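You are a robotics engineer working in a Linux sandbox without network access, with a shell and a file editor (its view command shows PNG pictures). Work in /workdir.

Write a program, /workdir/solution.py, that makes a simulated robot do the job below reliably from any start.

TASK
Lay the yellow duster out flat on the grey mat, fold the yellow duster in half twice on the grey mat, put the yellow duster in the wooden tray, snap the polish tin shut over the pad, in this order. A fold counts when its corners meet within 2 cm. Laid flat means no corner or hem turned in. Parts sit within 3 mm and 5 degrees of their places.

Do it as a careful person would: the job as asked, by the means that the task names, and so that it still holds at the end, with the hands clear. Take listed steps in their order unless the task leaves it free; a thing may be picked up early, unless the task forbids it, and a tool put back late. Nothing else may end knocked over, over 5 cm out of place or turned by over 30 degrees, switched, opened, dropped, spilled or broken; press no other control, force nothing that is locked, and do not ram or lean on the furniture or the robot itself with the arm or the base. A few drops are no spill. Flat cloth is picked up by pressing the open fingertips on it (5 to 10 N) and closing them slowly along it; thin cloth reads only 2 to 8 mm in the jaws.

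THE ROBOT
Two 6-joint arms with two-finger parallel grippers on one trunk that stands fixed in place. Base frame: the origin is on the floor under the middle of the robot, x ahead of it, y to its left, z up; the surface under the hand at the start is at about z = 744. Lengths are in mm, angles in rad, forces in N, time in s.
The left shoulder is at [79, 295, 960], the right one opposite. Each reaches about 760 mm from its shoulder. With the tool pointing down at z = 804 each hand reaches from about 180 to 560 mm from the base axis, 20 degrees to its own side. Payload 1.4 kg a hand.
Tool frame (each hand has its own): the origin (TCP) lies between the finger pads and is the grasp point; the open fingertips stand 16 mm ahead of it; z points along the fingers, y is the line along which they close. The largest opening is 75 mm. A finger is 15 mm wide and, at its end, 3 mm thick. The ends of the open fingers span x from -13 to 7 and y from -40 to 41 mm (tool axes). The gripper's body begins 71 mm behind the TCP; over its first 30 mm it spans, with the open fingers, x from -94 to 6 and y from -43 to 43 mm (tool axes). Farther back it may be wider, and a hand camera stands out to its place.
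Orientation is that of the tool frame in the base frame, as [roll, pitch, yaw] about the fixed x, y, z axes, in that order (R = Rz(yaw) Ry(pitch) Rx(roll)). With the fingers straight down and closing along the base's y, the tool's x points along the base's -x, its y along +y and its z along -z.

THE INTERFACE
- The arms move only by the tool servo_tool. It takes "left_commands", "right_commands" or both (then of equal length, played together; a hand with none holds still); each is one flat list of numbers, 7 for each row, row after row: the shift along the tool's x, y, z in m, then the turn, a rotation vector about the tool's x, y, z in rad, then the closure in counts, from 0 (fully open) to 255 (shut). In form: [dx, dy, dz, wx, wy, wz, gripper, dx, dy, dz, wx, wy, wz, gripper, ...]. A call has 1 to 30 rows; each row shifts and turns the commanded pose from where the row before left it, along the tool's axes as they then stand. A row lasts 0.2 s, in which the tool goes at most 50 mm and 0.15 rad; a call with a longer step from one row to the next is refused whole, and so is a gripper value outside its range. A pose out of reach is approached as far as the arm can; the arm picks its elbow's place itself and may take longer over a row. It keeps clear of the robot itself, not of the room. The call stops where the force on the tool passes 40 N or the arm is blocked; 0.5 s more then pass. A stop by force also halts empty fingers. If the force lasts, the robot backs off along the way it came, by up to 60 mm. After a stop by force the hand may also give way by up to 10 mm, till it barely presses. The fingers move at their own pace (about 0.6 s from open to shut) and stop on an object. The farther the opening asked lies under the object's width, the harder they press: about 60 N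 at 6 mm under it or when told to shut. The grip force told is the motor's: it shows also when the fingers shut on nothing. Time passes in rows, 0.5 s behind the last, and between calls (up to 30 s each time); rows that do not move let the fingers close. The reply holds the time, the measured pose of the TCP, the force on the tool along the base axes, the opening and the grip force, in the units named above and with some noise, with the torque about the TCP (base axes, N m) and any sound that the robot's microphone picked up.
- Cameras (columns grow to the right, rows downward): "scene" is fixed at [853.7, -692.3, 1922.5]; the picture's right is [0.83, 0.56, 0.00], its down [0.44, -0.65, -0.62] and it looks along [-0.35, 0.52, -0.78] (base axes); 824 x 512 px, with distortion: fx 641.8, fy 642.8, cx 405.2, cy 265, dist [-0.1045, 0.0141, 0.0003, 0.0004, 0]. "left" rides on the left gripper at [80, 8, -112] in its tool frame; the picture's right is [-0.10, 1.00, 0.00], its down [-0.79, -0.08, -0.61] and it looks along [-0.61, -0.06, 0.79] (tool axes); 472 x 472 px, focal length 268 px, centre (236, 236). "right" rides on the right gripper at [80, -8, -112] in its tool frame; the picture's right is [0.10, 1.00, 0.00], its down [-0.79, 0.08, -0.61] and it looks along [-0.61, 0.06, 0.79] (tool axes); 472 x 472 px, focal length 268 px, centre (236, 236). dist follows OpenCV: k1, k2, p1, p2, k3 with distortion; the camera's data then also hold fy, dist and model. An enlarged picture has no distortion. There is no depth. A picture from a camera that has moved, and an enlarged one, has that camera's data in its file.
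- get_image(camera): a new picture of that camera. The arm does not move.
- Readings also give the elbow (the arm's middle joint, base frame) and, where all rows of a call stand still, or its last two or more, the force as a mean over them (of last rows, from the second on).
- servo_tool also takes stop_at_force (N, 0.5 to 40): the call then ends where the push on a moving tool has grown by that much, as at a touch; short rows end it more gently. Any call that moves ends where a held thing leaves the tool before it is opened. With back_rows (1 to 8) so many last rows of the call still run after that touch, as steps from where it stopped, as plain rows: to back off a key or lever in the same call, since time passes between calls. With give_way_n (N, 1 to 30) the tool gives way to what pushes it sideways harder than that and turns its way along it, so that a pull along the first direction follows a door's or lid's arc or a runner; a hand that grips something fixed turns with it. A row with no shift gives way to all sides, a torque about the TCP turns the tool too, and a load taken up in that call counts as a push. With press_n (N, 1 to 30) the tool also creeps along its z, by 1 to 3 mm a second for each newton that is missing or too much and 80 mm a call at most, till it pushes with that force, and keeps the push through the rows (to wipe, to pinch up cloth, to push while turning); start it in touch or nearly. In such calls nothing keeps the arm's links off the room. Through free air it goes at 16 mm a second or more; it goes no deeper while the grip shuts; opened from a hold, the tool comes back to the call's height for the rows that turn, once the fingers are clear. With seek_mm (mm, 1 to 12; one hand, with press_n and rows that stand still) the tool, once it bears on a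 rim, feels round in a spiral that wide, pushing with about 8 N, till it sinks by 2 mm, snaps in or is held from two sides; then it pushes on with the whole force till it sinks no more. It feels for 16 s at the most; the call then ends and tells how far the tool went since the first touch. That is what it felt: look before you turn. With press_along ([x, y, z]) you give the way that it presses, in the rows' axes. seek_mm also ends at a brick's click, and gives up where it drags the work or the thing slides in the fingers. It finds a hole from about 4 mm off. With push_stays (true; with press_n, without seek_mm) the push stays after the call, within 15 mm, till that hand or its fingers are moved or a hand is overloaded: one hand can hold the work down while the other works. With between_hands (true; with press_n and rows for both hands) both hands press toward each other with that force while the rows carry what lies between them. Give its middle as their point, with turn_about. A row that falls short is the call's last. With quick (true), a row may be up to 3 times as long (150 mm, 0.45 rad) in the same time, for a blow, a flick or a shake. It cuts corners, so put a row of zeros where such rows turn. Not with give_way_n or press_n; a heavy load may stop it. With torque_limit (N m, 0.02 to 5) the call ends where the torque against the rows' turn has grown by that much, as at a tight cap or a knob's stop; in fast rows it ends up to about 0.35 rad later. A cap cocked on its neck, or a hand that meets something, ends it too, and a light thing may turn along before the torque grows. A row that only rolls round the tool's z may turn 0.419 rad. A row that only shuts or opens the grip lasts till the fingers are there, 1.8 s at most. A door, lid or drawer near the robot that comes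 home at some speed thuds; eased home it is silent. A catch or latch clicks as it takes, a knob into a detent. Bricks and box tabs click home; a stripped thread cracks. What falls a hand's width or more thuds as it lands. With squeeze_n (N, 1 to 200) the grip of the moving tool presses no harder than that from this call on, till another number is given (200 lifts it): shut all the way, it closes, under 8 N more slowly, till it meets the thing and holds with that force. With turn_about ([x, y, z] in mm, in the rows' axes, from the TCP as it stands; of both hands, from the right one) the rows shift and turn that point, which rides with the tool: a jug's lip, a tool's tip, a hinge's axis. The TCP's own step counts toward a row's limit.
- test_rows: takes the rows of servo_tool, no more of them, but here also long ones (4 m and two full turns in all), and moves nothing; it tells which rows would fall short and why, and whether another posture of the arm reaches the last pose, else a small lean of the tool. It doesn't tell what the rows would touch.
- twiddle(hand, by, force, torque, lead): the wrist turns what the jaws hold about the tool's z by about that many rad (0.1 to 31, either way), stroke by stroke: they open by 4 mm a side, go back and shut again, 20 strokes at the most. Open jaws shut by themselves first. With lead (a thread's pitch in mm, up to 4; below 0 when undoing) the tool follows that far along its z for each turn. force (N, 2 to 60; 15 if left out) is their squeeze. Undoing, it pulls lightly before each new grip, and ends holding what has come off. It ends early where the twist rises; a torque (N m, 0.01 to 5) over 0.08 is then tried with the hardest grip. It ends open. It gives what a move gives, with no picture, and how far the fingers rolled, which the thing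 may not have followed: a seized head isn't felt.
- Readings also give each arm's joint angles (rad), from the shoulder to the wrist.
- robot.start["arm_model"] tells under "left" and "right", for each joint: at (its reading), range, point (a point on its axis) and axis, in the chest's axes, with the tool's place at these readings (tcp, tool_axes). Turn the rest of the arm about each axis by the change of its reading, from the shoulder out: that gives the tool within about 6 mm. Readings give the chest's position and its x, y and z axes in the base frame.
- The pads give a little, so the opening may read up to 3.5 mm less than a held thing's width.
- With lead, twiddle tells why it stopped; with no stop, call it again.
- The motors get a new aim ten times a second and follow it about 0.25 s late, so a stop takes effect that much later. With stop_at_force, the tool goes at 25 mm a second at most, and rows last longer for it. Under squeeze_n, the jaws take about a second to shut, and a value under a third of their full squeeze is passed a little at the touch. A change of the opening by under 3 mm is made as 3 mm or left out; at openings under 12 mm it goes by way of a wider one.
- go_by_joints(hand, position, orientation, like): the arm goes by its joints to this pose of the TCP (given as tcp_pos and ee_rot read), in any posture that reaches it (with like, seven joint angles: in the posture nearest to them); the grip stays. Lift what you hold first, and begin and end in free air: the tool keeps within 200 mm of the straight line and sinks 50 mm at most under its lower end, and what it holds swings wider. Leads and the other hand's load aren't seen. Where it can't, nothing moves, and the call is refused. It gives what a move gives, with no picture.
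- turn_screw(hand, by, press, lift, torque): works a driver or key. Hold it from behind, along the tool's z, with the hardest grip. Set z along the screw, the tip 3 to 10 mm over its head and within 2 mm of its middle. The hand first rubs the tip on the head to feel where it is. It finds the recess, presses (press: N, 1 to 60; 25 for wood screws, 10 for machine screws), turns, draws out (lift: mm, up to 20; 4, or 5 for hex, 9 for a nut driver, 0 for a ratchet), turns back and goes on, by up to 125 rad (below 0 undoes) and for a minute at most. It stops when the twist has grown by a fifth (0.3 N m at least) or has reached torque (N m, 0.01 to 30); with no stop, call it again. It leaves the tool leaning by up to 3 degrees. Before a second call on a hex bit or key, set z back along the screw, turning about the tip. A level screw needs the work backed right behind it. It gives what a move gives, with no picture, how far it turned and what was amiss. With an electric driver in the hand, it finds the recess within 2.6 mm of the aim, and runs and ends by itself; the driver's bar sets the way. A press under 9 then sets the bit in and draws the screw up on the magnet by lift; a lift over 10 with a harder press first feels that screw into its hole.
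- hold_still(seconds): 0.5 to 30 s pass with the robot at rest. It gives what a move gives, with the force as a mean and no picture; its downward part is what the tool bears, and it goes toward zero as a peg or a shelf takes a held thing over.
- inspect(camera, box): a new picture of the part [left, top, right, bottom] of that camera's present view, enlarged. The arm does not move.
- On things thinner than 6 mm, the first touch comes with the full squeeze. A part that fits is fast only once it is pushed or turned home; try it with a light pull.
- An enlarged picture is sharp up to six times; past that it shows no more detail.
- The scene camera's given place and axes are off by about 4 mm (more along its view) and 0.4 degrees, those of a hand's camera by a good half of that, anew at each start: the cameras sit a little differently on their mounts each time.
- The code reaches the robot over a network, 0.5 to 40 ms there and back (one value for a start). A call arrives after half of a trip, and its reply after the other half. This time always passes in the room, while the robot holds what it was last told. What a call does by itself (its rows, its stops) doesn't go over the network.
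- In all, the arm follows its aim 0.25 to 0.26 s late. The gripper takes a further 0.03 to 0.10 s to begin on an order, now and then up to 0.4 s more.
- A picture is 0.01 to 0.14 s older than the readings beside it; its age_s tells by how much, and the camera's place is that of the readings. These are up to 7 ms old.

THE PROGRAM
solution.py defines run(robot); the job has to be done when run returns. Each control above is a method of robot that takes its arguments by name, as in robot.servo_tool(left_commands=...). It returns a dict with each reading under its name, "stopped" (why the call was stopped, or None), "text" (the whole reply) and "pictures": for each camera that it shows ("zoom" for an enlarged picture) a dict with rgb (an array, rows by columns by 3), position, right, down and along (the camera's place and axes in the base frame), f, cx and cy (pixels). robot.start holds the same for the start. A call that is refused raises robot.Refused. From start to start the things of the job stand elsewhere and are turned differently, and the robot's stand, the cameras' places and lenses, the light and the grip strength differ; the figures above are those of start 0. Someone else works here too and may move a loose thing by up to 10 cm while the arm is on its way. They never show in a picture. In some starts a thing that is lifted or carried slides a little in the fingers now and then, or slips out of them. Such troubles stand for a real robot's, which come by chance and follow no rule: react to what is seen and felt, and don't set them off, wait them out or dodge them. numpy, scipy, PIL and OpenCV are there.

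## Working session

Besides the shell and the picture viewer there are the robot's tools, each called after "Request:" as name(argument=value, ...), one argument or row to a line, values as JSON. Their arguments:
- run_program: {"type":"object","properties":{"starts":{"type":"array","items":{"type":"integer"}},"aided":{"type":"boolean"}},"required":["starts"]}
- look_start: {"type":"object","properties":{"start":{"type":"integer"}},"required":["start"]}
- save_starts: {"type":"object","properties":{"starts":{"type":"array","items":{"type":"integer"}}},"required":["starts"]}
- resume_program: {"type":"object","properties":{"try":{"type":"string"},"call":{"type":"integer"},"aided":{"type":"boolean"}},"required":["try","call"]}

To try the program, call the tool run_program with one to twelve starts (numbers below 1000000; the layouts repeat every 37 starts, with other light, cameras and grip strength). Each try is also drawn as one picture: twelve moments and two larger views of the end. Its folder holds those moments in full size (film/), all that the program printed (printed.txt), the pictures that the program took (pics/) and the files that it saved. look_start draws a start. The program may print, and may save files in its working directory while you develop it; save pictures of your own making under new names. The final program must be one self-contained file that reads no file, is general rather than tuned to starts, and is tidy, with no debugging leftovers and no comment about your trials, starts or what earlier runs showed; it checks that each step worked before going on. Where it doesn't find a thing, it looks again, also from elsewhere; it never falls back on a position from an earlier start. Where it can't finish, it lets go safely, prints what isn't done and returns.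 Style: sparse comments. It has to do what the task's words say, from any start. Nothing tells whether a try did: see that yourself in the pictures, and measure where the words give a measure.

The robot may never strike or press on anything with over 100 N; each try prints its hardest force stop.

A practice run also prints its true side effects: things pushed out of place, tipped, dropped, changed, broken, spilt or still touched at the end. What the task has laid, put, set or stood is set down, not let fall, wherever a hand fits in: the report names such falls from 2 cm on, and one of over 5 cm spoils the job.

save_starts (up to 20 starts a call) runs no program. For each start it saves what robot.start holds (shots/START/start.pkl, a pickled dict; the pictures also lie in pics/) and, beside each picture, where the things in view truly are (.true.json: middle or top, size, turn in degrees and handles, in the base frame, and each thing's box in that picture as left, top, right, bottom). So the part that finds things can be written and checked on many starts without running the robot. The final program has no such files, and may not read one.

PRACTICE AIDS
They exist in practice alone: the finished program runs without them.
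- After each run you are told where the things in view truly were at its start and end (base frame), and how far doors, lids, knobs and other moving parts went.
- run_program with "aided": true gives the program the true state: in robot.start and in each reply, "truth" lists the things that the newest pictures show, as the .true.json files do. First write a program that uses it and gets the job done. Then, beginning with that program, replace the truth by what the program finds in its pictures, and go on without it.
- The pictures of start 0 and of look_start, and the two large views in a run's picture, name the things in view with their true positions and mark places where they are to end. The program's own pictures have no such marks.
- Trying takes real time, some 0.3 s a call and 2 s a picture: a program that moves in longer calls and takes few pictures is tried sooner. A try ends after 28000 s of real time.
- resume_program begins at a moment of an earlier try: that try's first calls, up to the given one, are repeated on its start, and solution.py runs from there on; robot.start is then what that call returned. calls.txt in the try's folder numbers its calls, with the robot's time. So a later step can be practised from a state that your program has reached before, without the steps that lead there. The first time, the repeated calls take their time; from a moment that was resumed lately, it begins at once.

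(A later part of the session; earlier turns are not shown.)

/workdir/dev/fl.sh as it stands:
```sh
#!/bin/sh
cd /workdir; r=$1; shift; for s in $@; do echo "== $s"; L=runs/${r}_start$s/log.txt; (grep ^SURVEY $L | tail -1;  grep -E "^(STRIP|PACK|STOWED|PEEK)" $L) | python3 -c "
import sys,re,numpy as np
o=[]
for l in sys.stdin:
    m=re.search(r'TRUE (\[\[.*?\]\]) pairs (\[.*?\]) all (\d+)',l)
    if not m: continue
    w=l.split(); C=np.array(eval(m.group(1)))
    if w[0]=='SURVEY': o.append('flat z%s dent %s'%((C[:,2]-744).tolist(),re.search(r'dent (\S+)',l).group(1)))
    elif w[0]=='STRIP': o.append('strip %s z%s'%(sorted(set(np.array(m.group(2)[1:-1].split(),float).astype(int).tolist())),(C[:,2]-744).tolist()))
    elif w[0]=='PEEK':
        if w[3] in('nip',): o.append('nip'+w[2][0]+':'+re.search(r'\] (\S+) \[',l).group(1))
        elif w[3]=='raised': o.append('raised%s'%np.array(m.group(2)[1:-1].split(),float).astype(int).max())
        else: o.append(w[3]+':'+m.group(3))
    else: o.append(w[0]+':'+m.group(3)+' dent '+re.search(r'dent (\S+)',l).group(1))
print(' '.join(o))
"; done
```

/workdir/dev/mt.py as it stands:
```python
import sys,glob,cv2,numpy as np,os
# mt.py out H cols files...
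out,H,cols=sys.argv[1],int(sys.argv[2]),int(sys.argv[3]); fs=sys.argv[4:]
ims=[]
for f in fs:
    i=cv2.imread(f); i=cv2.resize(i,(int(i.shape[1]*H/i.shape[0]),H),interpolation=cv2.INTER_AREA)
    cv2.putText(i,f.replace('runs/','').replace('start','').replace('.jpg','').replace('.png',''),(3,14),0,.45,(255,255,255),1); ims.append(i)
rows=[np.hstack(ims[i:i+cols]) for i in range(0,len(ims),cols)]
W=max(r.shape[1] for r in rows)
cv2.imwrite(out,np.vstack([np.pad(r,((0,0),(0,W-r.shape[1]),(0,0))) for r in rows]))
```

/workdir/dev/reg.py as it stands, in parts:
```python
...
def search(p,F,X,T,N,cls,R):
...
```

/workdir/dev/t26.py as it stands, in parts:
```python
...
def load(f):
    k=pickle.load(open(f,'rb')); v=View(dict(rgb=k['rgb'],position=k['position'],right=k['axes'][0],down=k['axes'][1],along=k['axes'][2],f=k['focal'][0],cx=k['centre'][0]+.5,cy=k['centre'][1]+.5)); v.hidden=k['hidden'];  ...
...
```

```bash
cd /workdir; cat dev/lay.py; python3 dev/lay.py 051 0 1 2 4 5 9 16 29; sh dev/fl.sh 051 0 2 4 5 16 19 29
```

```text
import sys,re,numpy as np
# offsets of the layers from the bottom one at each stage
for s in sys.argv[2:]:
    L=[l for l in open(f'runs/{sys.argv[1]}_start{s}/log.txt') if 'TRUE [[' in l]
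    k=[i for i,l in enumerate(L) if l.startswith('STRIP')]
    if not k: continue
    C=lambda l:np.array(eval(re.search(r'TRUE (\[\[.*?\]\])',l).group(1)))
    F=C(L[k[-1]-1]); m=F[:,:2].mean(0); q=lambda x,y:int(np.argmax((F[:,:2]-m)@[x,y]))
    order=[q(-1,-1),q(1,-1),q(1,1),q(-1,1)]
    print('==',s)
    for l in L[k[-1]:]:
        w=l.split(); t=w[3]+w[2][0] if w[0]=='PEEK' else w[0]; c=C(l)[order]
        if t=='STRIP': print(f'{t:10}',(c[1]-c[0]).tolist(),(c[2]-c[3]).tolist())
        elif t not in('nipr','raisedr','ENDS','laidl','beforer'): print(f'{t:10}',*(c[1:]-c[0]).tolist())
== 0
STRIP      [2, 2, 2] [2, 3, 5]
laidr      [5, 7, 0] [-5, 22, 16] [-3, 15, 23]
pinnedr    [5, 7, 0] [-4, 22, 16] [-2, 14, 23]
freedr     [5, 7, 0] [3, -5, 13] [5, 4, 8]
afterr     [5, 7, 0] [4, -18, 4] [7, 3, 4]
unpinnedr  [5, 7, 0] [4, -18, 4] [7, 3, 4]
PACK       [5, 7, 0] [4, -18, 4] [7, 3, 4]
nipl       [5, 7, 0] [5, -16, 4] [2, 9, 6]
liftedl    [5, 8, 0] [5, -10, 6] [1, 16, 5]
downl      [4, 4, 0] [-1, -4, 10] [7, 24, 5]
STOWED     [4, 4, 0] [-1, -4, 10] [7, 24, 5]
SURVEY     [-56, -44, -3] [-95, -60, -2] [-4, -92, -3]
SURVEY     [113, 236, 1] [110, 209, 4] [195, -67, 5]
SURVEY     [-81, 281, 21] [-44, 201, 2] [-38, 126, 0]
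SURVEY     [-71, 313, 7] [-25, 239, 2] [-27, 132, 0]
SURVEY     [-139, 256, 17] [-112, 243, 5] [-63, -7, -1]
SURVEY     [-130, 236, 5] [-142, 287, -8] [-54, 75, -8]
== 1
STRIP      [-4, -28, 7] [-2, -21, 22]
laidr      [8, -17, 12] [-35, -6, 26] [-43, 7, 14]
pinnedr    [8, -16, 12] [-35, -5, 26] [-43, 7, 14]
freedr     [8, -17, 13] [-26, -26, 4] [-37, -18, 20]
afterr     [9, -17, 12] [-24, -30, 0] [-33, -32, 14]
unpinnedr  [9, -17, 12] [-24, -30, 0] [-33, -32, 14]
PACK       [9, -17, 12] [-24, -30, 0] [-33, -32, 14]
nipl       [9, -17, 11] [-22, -31, 0] [-31, -30, 13]
liftedl    [9, -17, 11] [-22, -31, 0] [-30, -29, 14]
downl      [-2, 2, 14] [-27, -9, 4] [-26, 6, 14]
STOWED     [-2, 2, 14] [-27, -9, 4] [-26, 6, 14]
SURVEY     [-1, -22, -13] [-76, -42, -6] [-16, -176, -7]
SURVEY     [-7, 18, 0] [-90, -64, 16] [34, -254, 12]
SURVEY     [148, 271, -4] [154, 158, 15] [214, -106, 24]
SURVEY     [-270, -1, 6] [-167, -211, 3] [-23, -267, 24]
SURVEY     [78, 35, 9] [86, -153, 9] [-16, -233, 21]
SURVEY     [68, 50, -3] [-77, 128, 0] [-140, 159, 0]
== 2
STRIP      [4, 2, 6] [-4, 0, 10]
laidr      [6, 5, 5] [-3, 2, 36] [-1, 14, 26]
pinnedr    [6, 5, 4] [3, 2, 37] [5, 14, 27]
freedr     [6, 6, 3] [13, -5, 6] [11, 5, 13]
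afterr     [5, 5, 2] [14, -6, 6] [11, -8, 5]
unpinnedr  [5, 5, 2] [14, -5, 6] [11, -7, 6]
PACK       [5, 5, 2] [14, -5, 6] [11, -7, 6]
nipl       [5, 5, 1] [13, -4, 6] [11, -6, 6]
liftedl    [5, 5, 1] [14, -3, 5] [12, -5, 5]
downl      [6, 2, 3] [14, 3, 9] [17, 8, 9]
STOWED     [6, 2, 3] [14, 2, 9] [17, 8, 9]
SURVEY     [-109, 5, 0] [-130, -45, 0] [-64, -124, 0]
SURVEY     [-104, 80, -11] [-116, 2, -11] [-33, -171, -10]
SURVEY     [-1, 323, -1] [-25, 201, 12] [67, -61, 2]
SURVEY     [-18, -171, 3] [29, -125, 4] [67, -31, 0]
SURVEY     [157, -230, 0] [104, -31, 0] [144, 152, 1]
SURVEY     [-20, -317, -1] [-201, -343, 7] [-231, -5, -2]
== 4
STRIP      [1, 3, 0] [-1, -3, 2]
laidr      [0, 1, 2] [-2, 15, 19] [0, 22, 14]
pinnedr    [-1, 1, 2] [-2, 16, 19] [0, 22, 15]
freedr     [-1, 0, 2] [2, -6, 17] [2, -5, 19]
afterr     [-1, 1, 2] [4, -13, 10] [2, -14, 12]
unpinnedr  [-1, 1, 2] [4, -13, 11] [2, -14, 12]
PACK       [-1, 1, 2] [4, -13, 11] [2, -14, 12]
nipl       [0, 1, 2] [4, -11, 13] [5, -6, 11]
liftedl    [0, 1, 2] [3, -9, 14] [6, -3, 10]
downl      [-1, -1, 1] [4, 0, 15] [13, 13, 9]
STOWED     [-1, -1, 1] [4, 0, 15] [12, 13, 9]
SURVEY     [-115, 25, 0] [-83, -41, 1] [8, -34, 4]
SURVEY     [-118, 26, 0] [-85, -71, 0] [57, -168, 0]
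SURVEY     [80, 251, -10] [-124, 69, -10] [65, -116, -10]
== 5
STRIP      [2, 1, 5] [1, -3, 1]
laidr      [2, 2, 4] [-48, 13, 26] [-48, 18, 22]
pinnedr    [2, 2, 4] [-49, 12, 26] [-48, 18, 22]
freedr     [2, 2, 4] [-44, -14, 18] [-42, -4, 18]
afterr     [2, 3, 4] [-41, -28, 9] [-41, -26, 9]
unpinnedr  [2, 3, 5] [-41, -28, 9] [-41, -26, 9]
PACK       [2, 3, 5] [-41, -28, 9] [-41, -26, 9]
nipl       [2, 3, 4] [-40, -28, 9] [-39, -26, 9]
liftedl    [1, 3, 4] [-39, -30, 9] [-39, -28, 9]
downl      [2, 1, 3] [-31, -14, 16] [-28, -12, 16]
STOWED     [2, 1, 3] [-31, -14, 16] [-28, -12, 16]
SURVEY     [62, -122, 0] [62, -119, 1] [77, -139, 0]
SURVEY     [105, -167, 0] [89, -164, 1] [109, -172, 0]
SURVEY     [-102, 279, 35] [-141, 258, -24] [-98, 201, -24]
SURVEY     [83, 327, -6] [-181, 335, -8] [-218, 23, -1]
SURVEY     [2, 349, -3] [220, 312, -5] [200, -11, -3]
SURVEY     [4, 356, -6] [323, 313, 10] [352, -9, 0]
pattedl    [4, 356, -6] [338, 326, 19] [352, -9, 0]
pattedr    [3, 356, -8] [337, 326, 17] [354, -8, -3]
SURVEY     [3, 356, -8] [337, 326, 17] [354, -8, -3]
pattedl    [3, 356, -8] [338, 327, 17] [354, -8, -3]
SURVEY     [3, 356, -8] [338, 327, 17] [354, -8, -3]
OUTSIDE    [3, 356, -8] [338, 327, 17] [354, -8, -3]
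SURVEY     [3, 356, -8] [338, 327, 17] [354, -8, -3]
== 9
STRIP      [0, 1, 4] [-12, -17, 12]
laidr      [10, 14, -1] [-72, 3, 22] [-57, 13, 17]
pinnedr    [10, 16, 1] [-70, 0, 23] [-55, 11, 19]
freedr     [10, 16, 1] [-69, -5, 24] [-54, 2, 10]
afterr     [10, 15, 2] [-74, -46, -2] [-59, -40, 8]
unpinnedr  [10, 16, 3] [-74, -45, -2] [-59, -39, 8]
PACK       [10, 16, 3] [-74, -45, -2] [-59, -39, 8]
nipl       [10, 16, 0] [-72, -46, -4] [-57, -34, 7]
liftedl    [9, 17, 1] [-73, -46, -3] [-58, -33, 8]
downl      [3, 19, 24] [-73, -32, -4] [-49, -7, 9]
STOWED     [3, 19, 23] [-73, -32, -4] [-49, -8, 9]
SURVEY     [-84, -31, -5] [-116, 28, -5] [-29, -125, -5]
SURVEY     [-138, 28, -16] [-121, 38, 11] [-7, -158, -16]
SURVEY     [178, 294, 7] [136, 136, -2] [140, -63, 4]
SURVEY     [-25, 335, 15] [-217, 339, 9] [-248, 6, -2]
SURVEY     [11, 342, -13] [-314, 332, -4] [-345, -10, -13]
pattedl    [16, 341, -13] [-314, 332, -4] [-345, -10, -13]
pattedr    [14, 344, -6] [-316, 335, 3] [-347, -7, -6]
SURVEY     [6, 351, -6] [-330, 332, 5] [-347, -7, -6]
SURVEY     [3, 352, -7] [-334, 331, 5] [-347, -8, -7]
SURVEY     [3, 352, -7] [-337, 333, 6] [-347, -8, -7]
OUTSIDE    [3, 352, -7] [-337, 333, 6] [-347, -8, -7]
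SURVEY     [3, 352, -7] [-337, 333, 6] [-347, -8, -7]
== 16
STRIP      [0, -3, 6] [1, -9, 3]
laidr      [1, -1, 6] [-20, 19, 19] [-18, 30, 11]
pinnedr    [3, -2, 5] [-7, 18, 21] [-3, 29, 14]
freedr     [3, -2, 4] [1, 6, 12] [0, 25, 18]
afterr     [3, -1, 1] [6, -1, 10] [2, -8, 10]
unpinnedr  [3, -1, 2] [6, -1, 10] [2, -8, 10]
PACK       [3, -1, 2] [6, -1, 10] [2, -8, 10]
nipl       [3, -2, 1] [6, -1, 9] [3, -6, 9]
liftedl    [3, -1, 2] [6, 0, 10] [3, -6, 10]
downl      [2, -1, 4] [6, 6, 11] [7, 5, 14]
STOWED     [2, -1, 4] [6, 6, 11] [7, 5, 14]
SURVEY     [-123, 68, -1] [-91, 3, 0] [-52, -24, 6]
SURVEY     [-143, 92, 2] [-112, 4, -5] [19, -151, -6]
SURVEY     [82, 299, 2] [-35, 77, 1] [76, -71, 3]
SURVEY     [-52, 228, 3] [-84, 127, 12] [-47, -103, 0]
SURVEY     [26, 346, -18] [258, 310, -9] [148, 1, -17]
SURVEY     [-21, 340, -7] [328, 332, 2] [336, -7, -1]
pattedl    [-17, 342, -7] [334, 333, -2] [335, -7, -1]
pattedr    [-30, 343, -7] [320, 338, -2] [335, 0, -2]
SURVEY     [-30, 344, -7] [323, 339, -2] [334, 0, -5]
SURVEY     [-30, 344, -7] [323, 339, -2] [334, 0, -5]
SURVEY     [-19, 352, -13] [335, 348, -8] [343, 1, -10]
== 29
STRIP      [0, 5, 6] [2, 0, 1]
laidr      [1, 7, 6] [-10, 6, 29] [-3, 21, 18]
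pinnedr    [0, 7, 7] [-9, 6, 30] [-1, 22, 19]
freedr     [1, 5, 4] [2, -5, 10] [-6, 20, 10]
afterr     [2, 5, 1] [5, -6, 4] [4, 4, 14]
unpinnedr  [2, 5, 1] [5, -6, 4] [5, 4, 14]
PACK       [2, 5, 1] [5, -6, 4] [5, 4, 14]
nipl       [3, 5, 2] [6, -3, 6] [6, 10, 14]
liftedl    [2, 5, 2] [6, -3, 6] [5, 13, 13]
downl      [1, 4, 5] [8, 0, 8] [10, 21, 12]
STOWED     [1, 3, 5] [8, -1, 8] [11, 20, 12]
SURVEY     [8, -7, -7] [-83, -81, -11] [34, -151, -4]
SURVEY     [88, 270, 4] [-37, 165, 0] [65, -83, 14]
== 0
flat z[1, 1, 9, 14] dent 24.94 patted:503 patted:504 strip [3, 6] z[6, 1, 1, 3] nipr:2.6 raised12 laid:28 pinned:27 freed:18 after:25 unpinned:25 PACK:25 dent 7.23 nipl:7.3 lifted:26 down:30 STOWED:30 dent 8.94
== 2
flat z[2, 3, 1, 10] dent 8.99 patted:498 patted:504 patted:501 strip [7, 11] z[9, 3, 1, 11] nipr:2.0 raised25 nipr:2.8 raised17 laid:36 pinned:37 freed:18 after:16 unpinned:16 PACK:16 dent 16.03 nipl:5.0 lifted:15 down:21 STOWED:21 dent 7.75
== 4
flat z[1, 11, 1, 1] dent 85.89 patted:498 patted:497 strip [3, 4] z[3, 3, 1, 3] nipr:4.2 raised6 laid:26 pinned:27 freed:20 after:19 unpinned:19 PACK:19 dent 7.13 nipl:3.6 lifted:17 down:21 STOWED:21 dent 9.52
== 5
flat z[7, 27, 2, 10] dent 10.88 patted:501 patted:504 strip [3, 5] z[1, 2, 7, 2] nipr:7.6 raised5 laid:56 pinned:57 freed:51 after:53 unpinned:53 PACK:53 dent 20.68 nipl:4.0 lifted:52 down:39 STOWED:39 dent 18.7 patted:504 patted:506 patted:506
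== 16
flat z[1, 14, 4, 6] dent 9.0 patted:500 patted:505 patted:504 strip [7, 10] z[7, 1, 1, 4] nipr:7.8 raised14 laid:37 pinned:33 freed:31 after:13 unpinned:13 PACK:13 dent 11.18 nipl:7.0 lifted:12 down:16 STOWED:16 dent 7.64 patted:496 patted:501
== 19
flat z[5, 13, 1, 1] dent 7.27 patted:492 patted:501 strip [4, 8] z[3, 1, 5, 3] nipr:7.8 raised9 nipr:6.5 raised11 nipr:7.3 raised7 patted:499 patted:502 strip [1, 8] z[1, 1, 2, 7] nipr:6.0 raised4 nipr:3.9 raised7
== 29
flat z[1, 5, 1, 15] dent 65.3 patted:501 patted:503 patted:506 patted:506 patted:503 patted:501 strip [2, 8] z[5, 11, 2, 1] nipr:2.5 raised16 nipr:2.9 raised22 laid:31 pinned:32 freed:26 after:15 unpinned:15 PACK:15 dent 10.1 nipl:8.5 lifted:19 down:26 STOWED:26 dent 7.08
```

```bash
cd /workdir; for s in 0 2 4 5 16 29; do echo == $s; grep -E "^(PEEK|PACK|STOWED|ENDS)" runs/051_start$s/log.txt | python3 -c "
import sys,re,numpy as np
ref=None
for l in sys.stdin:
    m=re.search(r'TRUE (\[\[.*?\]\]) pairs',l)
    if not m: continue
    w=l.split(); C=np.array(eval(m.group(1)))
    tag=w[0] if w[0]!='PEEK' else w[2][0]+w[3]
    if tag=='rnip' and ref is None: ref=np.argsort(C[:,1])[:2]; 
    if tag in ('rlaid','rpinned','rfreed','rafter','PACK','lnip','llifted','ldown','STOWED'):
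        if tag=='rlaid':
            low=sorted(ref,key=lambda i:C[i,2]); up=[i for i in range(4) if i not in ref]
        o=C[low[0]]
        print(tag.ljust(8),*[(C[i]-[o[0],o[1],744]).tolist() for i in low+up])
"; done
```

```text
== 0
rlaid    [0, 0, 1] [5, 7, 1] [-5, 22, 17] [-3, 15, 24]
rpinned  [0, 0, 1] [5, 7, 1] [-4, 22, 17] [-2, 14, 24]
rfreed   [0, 0, 1] [5, 7, 1] [3, -5, 14] [5, 4, 9]
rafter   [0, 0, 1] [5, 7, 1] [4, -18, 5] [7, 3, 5]
PACK     [0, 0, 1] [5, 7, 1] [4, -18, 5] [7, 3, 5]
lnip     [0, 0, 1] [5, 7, 1] [5, -16, 5] [2, 9, 7]
llifted  [0, 0, 1] [5, 8, 1] [5, -10, 7] [1, 16, 6]
ldown    [0, 0, 3] [4, 4, 3] [-1, -4, 13] [7, 24, 8]
STOWED   [0, 0, 3] [4, 4, 3] [-1, -4, 13] [7, 24, 8]
== 2
rlaid    [0, 0, 3] [6, 5, 8] [-1, 14, 29] [-3, 2, 39]
rpinned  [0, 0, 3] [6, 5, 7] [5, 14, 30] [3, 2, 40]
rfreed   [0, 0, 1] [6, 6, 4] [11, 5, 14] [13, -5, 7]
rafter   [0, 0, 1] [5, 5, 3] [11, -8, 6] [14, -6, 7]
PACK     [0, 0, 1] [5, 5, 3] [11, -7, 7] [14, -5, 7]
lnip     [0, 0, 1] [5, 5, 2] [11, -6, 7] [13, -4, 7]
llifted  [0, 0, 1] [5, 5, 2] [12, -5, 6] [14, -3, 6]
ldown    [0, 0, 3] [6, 2, 6] [17, 8, 12] [14, 3, 12]
STOWED   [0, 0, 3] [6, 2, 6] [17, 8, 12] [14, 2, 12]
== 4
rlaid    [0, 0, 1] [0, 1, 3] [0, 22, 15] [-2, 15, 20]
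rpinned  [0, 0, 1] [-1, 1, 3] [0, 22, 16] [-2, 16, 20]
rfreed   [0, 0, 1] [-1, 0, 3] [2, -5, 20] [2, -6, 18]
rafter   [0, 0, 1] [-1, 1, 3] [2, -14, 13] [4, -13, 11]
PACK     [0, 0, 1] [-1, 1, 3] [2, -14, 13] [4, -13, 12]
lnip     [0, 0, 1] [0, 1, 3] [5, -6, 12] [4, -11, 14]
llifted  [0, 0, 1] [0, 1, 3] [6, -3, 11] [3, -9, 15]
ldown    [0, 0, 3] [-1, -1, 4] [13, 13, 12] [4, 0, 18]
STOWED   [0, 0, 3] [-1, -1, 4] [12, 13, 12] [4, 0, 18]
== 5
rlaid    [0, 0, 2] [2, 2, 6] [-48, 18, 24] [-48, 13, 28]
rpinned  [0, 0, 2] [2, 2, 6] [-48, 18, 24] [-49, 12, 28]
rfreed   [0, 0, 2] [2, 2, 6] [-42, -4, 20] [-44, -14, 20]
rafter   [0, 0, 2] [2, 3, 6] [-41, -26, 11] [-41, -28, 11]
PACK     [0, 0, 2] [2, 3, 7] [-41, -26, 11] [-41, -28, 11]
lnip     [0, 0, 2] [2, 3, 6] [-39, -26, 11] [-40, -28, 11]
llifted  [0, 0, 2] [1, 3, 6] [-39, -28, 11] [-39, -30, 11]
ldown    [0, 0, 4] [2, 1, 7] [-28, -12, 20] [-31, -14, 20]
STOWED   [0, 0, 4] [2, 1, 7] [-28, -12, 20] [-31, -14, 20]
== 16
rlaid    [0, 0, 1] [1, -1, 7] [-18, 30, 12] [-20, 19, 20]
rpinned  [0, 0, 1] [3, -2, 6] [-3, 29, 15] [-7, 18, 22]
rfreed   [0, 0, 1] [3, -2, 5] [0, 25, 19] [1, 6, 13]
rafter   [0, 0, 1] [3, -1, 2] [2, -8, 11] [6, -1, 11]
PACK     [0, 0, 1] [3, -1, 3] [2, -8, 11] [6, -1, 11]
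lnip     [0, 0, 1] [3, -2, 2] [3, -6, 10] [6, -1, 10]
llifted  [0, 0, 1] [3, -1, 3] [3, -6, 11] [6, 0, 11]
ldown    [0, 0, 3] [2, -1, 7] [7, 5, 17] [6, 6, 14]
STOWED   [0, 0, 3] [2, -1, 7] [7, 5, 17] [6, 6, 14]
== 29
rlaid    [0, 0, 6] [1, 7, 12] [-10, 6, 35] [-3, 21, 24]
rpinned  [0, 0, 5] [0, 7, 12] [-9, 6, 35] [-1, 22, 24]
rfreed   [0, 0, 5] [1, 5, 9] [2, -5, 15] [-6, 20, 15]
rafter   [0, 0, 4] [2, 5, 5] [5, -6, 8] [4, 4, 18]
PACK     [0, 0, 4] [2, 5, 5] [5, -6, 8] [5, 4, 18]
lnip     [0, 0, 4] [3, 5, 6] [6, -3, 10] [6, 10, 18]
llifted  [0, 0, 4] [2, 5, 6] [6, -3, 10] [5, 13, 17]
ldown    [0, 0, 7] [1, 4, 12] [8, 0, 15] [10, 21, 19]
STOWED   [0, 0, 7] [1, 3, 12] [8, -1, 15] [11, 20, 19]
```

```bash
cd /workdir; ls runs/051_start0 | tr '\n' ' '; echo; ls runs/051_start5 | tr '\n' ' '; echo; grep -nE "^(PEEK|ENDS|PACK|STRIP|SNAP|NIP|PIN|IRON)" runs/051_start5/log.txt | cut -c1-260 | sed -n 1,60p
```

```text
calib.txt calls.txt film film.png log.txt o01.pkl o02.pkl o03.pkl o04.pkl o06.pkl o07.pkl o08.pkl o09.pkl o10.pkl o12.pkl o13.pkl o15.pkl o17.pkl o18.pkl o19.pkl o20.pkl o21.pkl o23.pkl o24.pkl o25.pkl o26.pkl o27.pkl o30.pkl o31.pkl o33.pkl o38.pkl o40.pkl o44.pkl o45.pkl o46.pkl o47.pkl o49.pkl o50.pkl o51.pkl o53.pkl o54.pkl o55.pkl o57.pkl o58.pkl o59.pkl o61.pkl o62.pkl o63.pkl o64.pkl o65.pkl pics pl14.jpg pl41.jpg pl42.jpg pl43.jpg pr16.jpg pr28.jpg pr29.jpg pr32.jpg pr34.jpg pr35.jpg pr36.jpg pr37.jpg printed.txt solution.py v01.jpg v02.jpg v03.jpg v04.jpg v05.jpg v06.jpg v07.jpg v08.jpg v09.jpg v10.jpg v11.jpg v12.jpg v13.jpg v15.jpg v17.jpg v18.jpg v19.jpg v20.jpg v21.jpg v22.jpg v23.jpg v24.jpg v25.jpg v26.jpg v27.jpg v30.jpg v31.jpg v33.jpg v38.jpg v39.jpg v40.jpg v44.jpg v45.jpg v46.jpg v47.jpg v48.jpg v49.jpg v50.jpg v51.jpg v52.jpg v53.jpg v54.jpg v55.jpg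 v56.jpg v57.jpg v58.jpg v59.jpg v60.jpg v61.jpg v62.jpg v63.jpg v64.jpg v65.jpg 
calib.txt calls.txt film film.png log.txt o01.pkl o02.pkl o03.pkl o04.pkl o06.pkl o07.pkl o08.pkl o09.pkl o10.pkl o12.pkl o13.pkl o15.pkl o17.pkl o18.pkl o19.pkl o20.pkl o21.pkl o23.pkl o24.pkl o25.pkl o26.pkl o27.pkl o30.pkl o31.pkl o33.pkl o38.pkl o40.pkl o44.pkl o45.pkl o46.pkl o47.pkl o48.pkl o49.pkl o50.pkl o51.pkl o53.pkl o54.pkl o55.pkl o57.pkl o58.pkl o59.pkl o60.pkl o61.pkl o63.pkl o64.pkl o66.pkl o68.pkl o69.pkl o71.pkl o72.pkl o73.pkl o74.pkl o75.pkl o76.pkl pics pl14.jpg pl41.jpg pl42.jpg pl43.jpg pl65.jpg pl70.jpg pr16.jpg pr28.jpg pr29.jpg pr32.jpg pr34.jpg pr35.jpg pr36.jpg pr37.jpg pr67.jpg printed.txt solution.py v01.jpg v02.jpg v03.jpg v04.jpg v05.jpg v06.jpg v07.jpg v08.jpg v09.jpg v10.jpg v11.jpg v12.jpg v13.jpg v15.jpg v17.jpg v18.jpg v19.jpg v20.jpg v21.jpg v22.jpg v23.jpg v24.jpg v25.jpg v26.jpg v27.jpg v30.jpg v31.jpg v33.jpg v38.jpg v39.jpg v40.jpg v44.jpg v45.jpg v46.jpg v47.jpg v48.jpg v49.jpg v50.jpg v51.jpg v52.jpg v53.jpg v54.jpg v55.jpg v56.jpg v57.jpg v58.jpg v59.jpg v60.jpg v61.jpg v62.jpg v63.jpg v64.jpg v66.jpg v68.jpg v69.jpg v71.jpg v72.jpg v73.jpg v74.jpg v75.jpg v76.jpg 
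30:NIP right => 2.3 at [451.4 -28.7] err [-1.  -0.6 -5.1] att [ 2.2 -1.8 50.8]
55:NIP left => 1.7 at [299.6 -39.6] err [-1.1 -0.6 -0.3] att [ 2.2 -1.9 49.2]
68:NIP right => 2.6 at [ 479. -260.] err [-0.2 -0.3 -1.7] att [ 1.2 -2.6 23.9]
76:SNAP 5 taut corners [[502, 62, 815], [466, 82, 1148], [462, -235, 1128], [500, -277, 846]] open 0.14 top 1148.0 [ 479.8   85.9 1124.1] [ 477.2 -232.7 1130.3]
104:NIP left => 3.3 at [405.4  79.6] err [-1.1 -0.4 -3.2] att [ -2.9  -0.1 -88.7]
115:NIP right => 4.6 at [ 417.4 -244.6] err [-2.  -0.9 -5. ] att [ 2.9  0.1 91.3]
118:SNAP 11 taut corners [[488, 100, 1094], [504, 99, 805], [511, -248, 806], [489, -249, 1098]] open 0.09 top 1127.0 [ 499.4  106.3 1107.7] [ 497.8 -229.5 1109.2]
148:PEEK 14 left patted [645.7 103.8 823.2] 2.0 [ 3.3 -1.  -1.9] TRUE [[292, 112, 745], [649, 100, 745], [639, -248, 750], [287, -247, 745]] pairs [357. 348. 348. 352.] all 501 top 751.0
167:PEEK 16 right patted [ 643.6 -245.9  822.1] 2.3 [ 4.1  0.  -0.1] TRUE [[292, 112, 745], [649, 100, 745], [643, -249, 749], [288, -247, 745]] pairs [357. 349. 349. 355.] all 504 top 750.0
192:NIP left => 2.3 at [475.1 100.6] err [ 1.1  1.5 -3.7] att [ -2.9   0.1 -91.9]
203:NIP right => 2.3 at [ 471.  -219.8] err [-0.8 -0.3 -5.9] att [ 2.9 -0.1 88.1]
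206:SNAP 22 half corners [[579, -16, 780], [579, -19, 791], [599, -369, 791], [577, -374, 789]] open 0.11 top 965.0 [577.9 -18.9 940.9] [ 577.4 -346.   944. ]
214:STRIP lengths [358.2 170.8 356.  172.8] dent 9.39 flat was [356.8 350.4 349.  347. ] TRUE [[481, -14, 745], [482, -17, 746], [475, -371, 751], [473, -372, 746]] pairs [3. 3. 5. 5.] all 358 top 755.0
237:NIP left => 2.6 at [314.8 -14.3] err [1.2 0.6 1.2] att [  -1.7    2.3 -144.3]
259:NIP right => 7.6 at [460.5 -16.8] err [-1.2 -1.  -5.4] att [ 0.4 -2.8  7.6]
260:PEEK 28 right nip [463.4 -38.1 738.7] 7.6 [-0.4  4.4  9.7] TRUE [[479, -37, 746], [478, -38, 751], [476, -362, 750], [474, -364, 746]] pairs [5. 5. 5. 5.] all 327 top 765.0
262:PEEK 29 right raised peel 0.00 TRUE [[474, -118, 795], [473, -118, 800], [476, -362, 750], [474, -364, 746]] pairs [5. 5. 5. 5.] all 252 top 812.0
267:ENDS guessed [ 307.7 -149.   478.6 -150.7] seen [ 345.  -148.5  478.8 -139.8] TRUE [[470, 21, 922], [470, 15, 926], [522, -133, 750], [520, -135, 746]] pairs [7. 7. 5. 5.] all 240 top 931.0
271:ENDS shift [0. 0.] TRUE [[478, -42, 814], [477, -48, 818], [522, -133, 750], [520, -135, 746]] pairs [7. 7. 5. 5.] all 123 top 822.0
274:PEEK 32 right laid [ 460.8 -112.8  757.2] 4.0 [ 0.8  0.4 -1.2] TRUE [[472, -117, 768], [472, -122, 772], [522, -133, 750], [520, -135, 746]] pairs [6. 6. 5. 5.] all 56 top 778.0
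280:PIN -14.25 133.42
285:PEEK 34 right pinned [ 460.1 -113.1  757. ] 4.0 [ 0.6 -0.3  0.4] TRUE [[472, -117, 768], [471, -123, 772], [522, -133, 750], [520, -135, 746]] pairs [7. 7. 5. 5.] all 57 top 778.0
287:PEEK 35 right freed [ 456.  -152.8  763. ] 16.5 [-1.3  1.1  1. ] TRUE [[478, -139, 764], [476, -149, 764], [522, -133, 750], [520, -135, 746]] pairs [10. 10.  5.  5.] all 51 top 778.0
293:IRON [  0.3 -66.9  -1.1] [1.2 3.9 3.8] [ 0.9  0.6 22.6] [-0.  -0.1  0.1]
295:PEEK 36 right after [ 464.3 -161.3  794.8] 5.0 [ 0.1  1.1 -1.1] TRUE [[479, -161, 755], [479, -163, 755], [522, -132, 750], [520, -135, 746]] pairs [2. 2. 5. 5.] all 53 top 778.0
297:PEEK 37 right unpinned [ 464.4 -161.1  794.9] 5.0 [-0.1 -0.3 -1.6] TRUE [[479, -161, 755], [479, -163, 755], [522, -132, 751], [520, -135, 746]] pairs [2. 2. 6. 6.] all 53 top 776.0
302:PACK lengths [175.5 192.  179.5 180.2] dent 20.68 strip was [358.2 170.8 356.  172.8] TRUE [[479, -161, 755], [479, -163, 755], [522, -132, 751], [520, -135, 746]] pairs [2. 2. 6. 6.] all 53 top 776.0
303:SNAP 39 closeup
331:NIP left => 4.0 at [421.1  21.5] err [ 0.4 -0.3 -0.9] att [ 0.1 -2.9  1. ]
332:PEEK 41 left nip [417.7   3.4 743.2] 4.0 [ 1.2  2.2 10.9] TRUE [[481, -161, 755], [480, -163, 755], [522, -132, 750], [520, -135, 746]] pairs [2. 2. 5. 5.] all 52 top 773.0
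334:PEEK 42 left lifted [418.7  -1.5 786.6] 3.6 [-0.2 -0.1 -1.4] TRUE [[482, -159, 755], [482, -161, 755], [522, -128, 750], [521, -131, 746]] pairs [2. 2. 5. 5.] all 52 top 802.0
337:PEEK 43 left down [516.2 362.8 762.4] 3.6 [-0.6 -1.3 -0.4] TRUE [[575, 191, 764], [572, 189, 764], [605, 204, 751], [603, 203, 748]] pairs [4. 4. 4. 4.] all 39 top 782.0
354:NIP left => 7.3 at [486.5 292. ] err [ 0.4  1.1 -0.9] att [-0.  -2.9 -0.2]
388:NIP right => 5.9 at [ 498.1 -121.2] err [-0.6  0.5 -0.9] att [ 0.5 -2.8 10.2]
410:NIP right => 2.3 at [420.2 -66.9] err [-0.6 -0.4 -5.4] att [ 1.4 -2.5 28.1]
431:NIP left => 7.9 at [327.2 -62.9] err [-2.3 -0.9 -2.2] att [ 0.8 -2.8 15.2]
441:NIP right => 2.3 at [ 509.4 -311.9] err [-1.2 -0.2 -6.5] att [ 1.1 -2.6 22.4]
448:SNAP 52 taut corners [[487, -241, 869], [457, 90, 898], [478, 76, 1218], [461, -241, 1168]] open 0.14 top 1218.0 [ 476.2   88.1 1121.8] [ 478.3 -224.5 1131.5]
475:NIP left => 2.6 at [375.1  92.6] err [-1.1 -0.6 -2.7] att [ 1.7 -2.3 35.7]
486:NIP right => 4.0 at [ 359.4 -220.9] err [-0.2 -0.3 -3.5] att [-0.2 -2.9 -3.7]
493:SNAP 56 taut corners [[444, -253, 1127], [458, 69, 1122], [495, 111, 843], [466, -236, 839]] open 0.18 top 1150.0 [ 479.3   94.3 1128.7] [ 478.6 -233.8 1124.1]
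519:NIP left => 5.3 at [428.4 100.6] err [-1.3 -0.  -3.6] att [ -2.9   0.  -90.9]
529:NIP right => 2.0 at [ 426.6 -225.8] err [ 0. -1. -5.] att [ 2.9 -0.  89.1]
532:SNAP 62 taut corners [[504, -246, 806], [535, 76, 837], [490, 103, 1097], [479, -237, 1096]] open 0.1 top 1128.0 [ 498.1  108.2 1111.2] [ 500.8 -232.7 1110.5]
563:PEEK 65 left patted [642.1 103.9 821.6] 2.6 [ 0.3  0.2 -0.5] TRUE [[633, -253, 752], [619, 82, 771], [285, 112, 746], [281, -244, 752]] pairs [336. 336. 336. 352.] all 504 top 771.0
582:PEEK 67 right patted [ 635.4 -247.8  819.5] 1.3 [-0.1 -0.1 -0.8] TRUE [[636, -252, 751], [619, 82, 771], [285, 112, 746], [282, -244, 754]] pairs [335. 335. 336. 354.] all 506 top 771.0
606:PEEK 70 left patted [643.3  99.2 821.2] 2.0 [-0.9  0.2  0. ] TRUE [[636, -252, 751], [620, 83, 771], [285, 112, 746], [282, -244, 754]] pairs [336. 336. 337. 354.] all 506 top 771.0
631:NIP left => 1.0 at [462.6  99.1] err [ 0.2  1.8 -3.9] att [ -2.9   0.1 -92.5]
642:NIP left => 2.3 at [476.6 104.5] err [-1.5  0.5 -4.5] att [ -2.9   0.2 -93.4]
652:NIP right => 2.0 at [ 461.9 -224.3] err [-1.2 -0.5 -5.6] att [ 2.9  0.  90.3]
```

```bash
cd /workdir; r=runs/051_start5; python3 dev/mt.py view/a.jpg 380 4 $r/v24.jpg $r/pr28.jpg $r/pr29.jpg $r/v30.jpg $r/v31.jpg $r/pr32.jpg $r/v38.jpg $r/v39.jpg; r=runs/051_start0; python3 dev/mt.py view/b.jpg 380 4 $r/pr28.jpg $r/pr32.jpg $r/pr35.jpg $r/pr36.jpg $r/v39.jpg $r/pl41.jpg $r/pl42.jpg $r/pl43.jpg
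```

```text
(no output)
```

View /workdir/view/a.jpg

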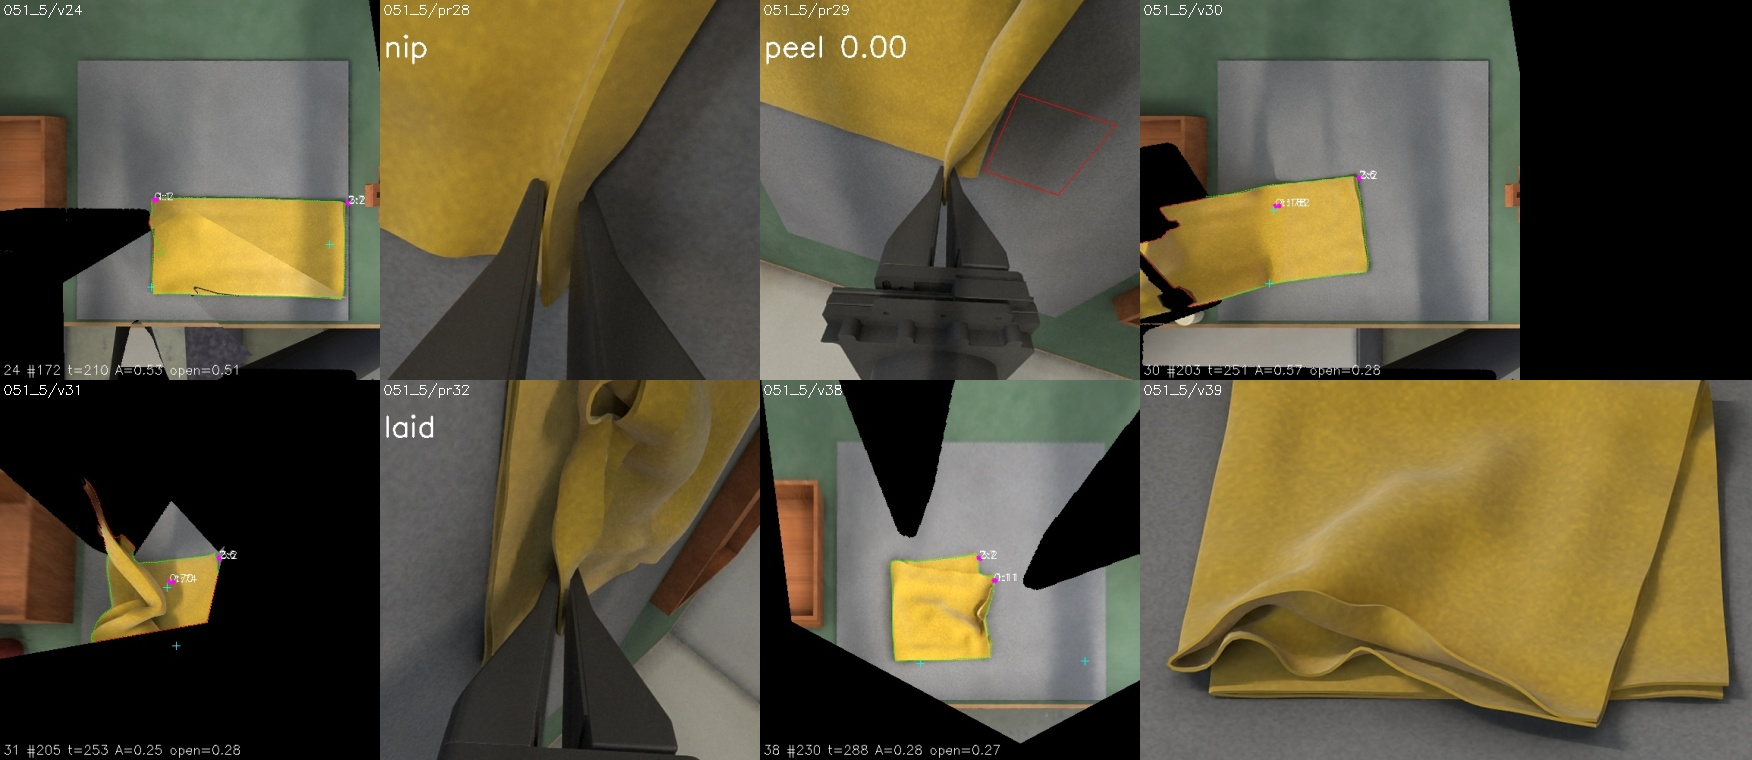

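View /workdir/view/b.jpg

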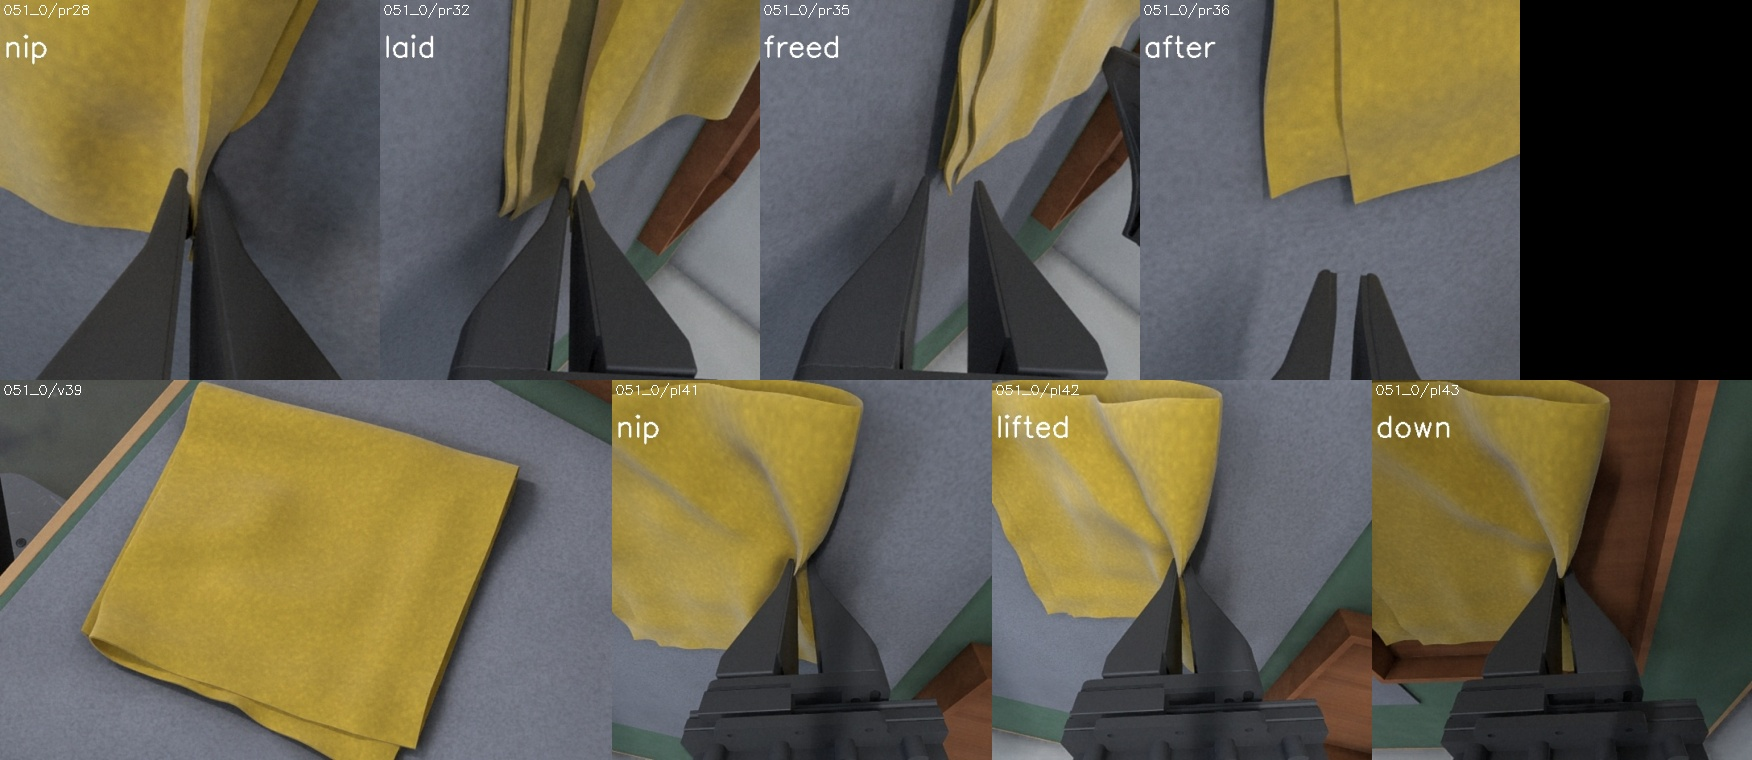

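```bash
cd /workdir; cat dev/seq.py; python3 dev/seq.py 051 240 8 10 22; python3 - <<'E'
import pickle,glob,numpy as np
P=[]
for f in sorted(glob.glob('shots/*/start.pkl')):
    s=pickle.load(open(f,'rb')); P.append(list(s['pictures']['scene']['position'])+[s['pictures']['scene']['f']])
P=np.array(P); print(len(P),P.min(0).round(),P.max(0).round(),P.std(0).round()); print(P.round().astype(int).tolist())
E
```

```text
import sys,re,glob,cv2,numpy as np
# seq.py RUN H COLS starts... : survey views and hangs of each start in a row
run,H,N=sys.argv[1],int(sys.argv[2]),int(sys.argv[3]); rows=[]; W0=H*43//40
for s in sys.argv[4:]:
    d=f'runs/{run}_start{s}'; L=[l for l in open(d+'/log.txt') if not l.startswith('  #')]; ims=[]; last=None; sur=None; span=''
    for i,l in enumerate(L):
        if l.startswith('VIEW'): last=int(l.split()[1])
        if l.startswith('stretch'): span=l.split()[1][:3]
        if l.startswith(('SURVEY','STRIP','PACK','STOWED')):
            im=cv2.resize(cv2.imread(f'{d}/v{last:02d}.jpg')[70:470,60:490],(W0,H),interpolation=cv2.INTER_AREA)
            cv2.putText(im,f'{s} v{last} {l.split()[0]}',(3,14),0,.45,(255,255,255),1); ims.append(im); sur=im
            m=re.search(r'MAT ([-\d.]+) ([-\d.]+) ([-\d.]+)',''.join(L))
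        if l.startswith('NIP') and sur is not None:
            import pickle; o=pickle.load(open(glob.glob(d+'/o*.pkl')[0],'rb')); org,yaw=o['mat']
            p=np.array(re.search(r'at \[([^\]]*)\]',l).group(1).split(),float)-org; x,y=p@[np.cos(yaw),np.sin(yaw)],p@[-np.sin(yaw),np.cos(yaw)]
            c=((250-(y-40)/1.4-60)*W0/430,(250-x/1.4-70)*H/400); ok=float(l.split()[3])>1
            cv2.drawMarker(sur,(int(c[0]),int(c[1])),(255,0,0) if ok else (0,0,255),cv2.MARKER_TILTED_CROSS,8,2)
        if l.startswith('SNAP') and N>0:
            im=cv2.imread(f'{d}/v{int(l.split()[1]):02d}.jpg'); y=(im[...,2].astype(int)-im[...,0]>60)&(im[...,1]>0.68*im[...,2]); cx=int(np.median(np.nonzero(y)[1])) if y.any() else 0
            w=min(im.shape[1],int(im.shape[0]*.7)); x0=int(np.clip(cx-w//2,0,im.shape[1]-w))
            im=cv2.resize(im[:,x0:x0+w],(int(H*.7),H),interpolation=cv2.INTER_AREA); cv2.putText(im,span,(3,H-6),0,.5,(0,255,255),1); ims.append(im)
        if l.startswith(('LAY','FETCH','SETBACK','FAULT')) and sur is not None:
            cv2.putText(sur,' '.join(l.split()[l.startswith('SET'):][:5])[:30],(3,H-6-14*l.startswith(('SET','FAU'))),0,.42,(0,255,255),1)
    n=abs(N)
    if ims: rows+=[np.hstack(ims[i:i+n]) for i in range(0,len(ims),n)]
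W=max(r.shape[1] for r in rows)
cv2.imwrite('view/a.jpg',np.vstack([np.pad(r,((0,0),(0,W-r.shape[1]),(0,0))) for r in rows]))
37 [  349. -1126.  1356.   454.] [ 928.  434. 1958.  642.] [134. 306. 125.  50.]
[[854, -692, 1922, 642], [912, -842, 1853, 642], [684, -733, 1462, 560], [494, -800, 1356, 572], [847, -421, 1637, 574], [803, -392, 1660, 550], [793, -554, 1605, 569], [742, -476, 1619, 620], [928, -366, 1640, 524], [535, -845, 1424, 534], [646, -580, 1680, 505], [577, -547, 1623, 513], [801, -511, 1583, 584], [691, -533, 1657, 530], [424, -727, 1508, 539], [661, -602, 1475, 610], [678, -802, 1441, 564], [802, -472, 1618, 568], [743, -491, 1624, 575], [825, -988, 1550, 642], [706, -679, 1568, 531], [349, -679, 1565, 557], [564, -743, 1368, 576], [822, -590, 1958, 642], [743, -569, 1593, 642], [808, -395, 1680, 584], [748, -515, 1684, 557], [857, -492, 1652, 568], [832, -353, 1664, 558], [598, -721, 1555, 532], [816, -429, 1604, 642], [583, -1126, 1614, 642], [541, -1030, 1628, 642], [812, 349, 1646, 464], [779, -750, 1466, 585], [667, -1089, 1567, 642], [787, 434, 1668, 454]]
```

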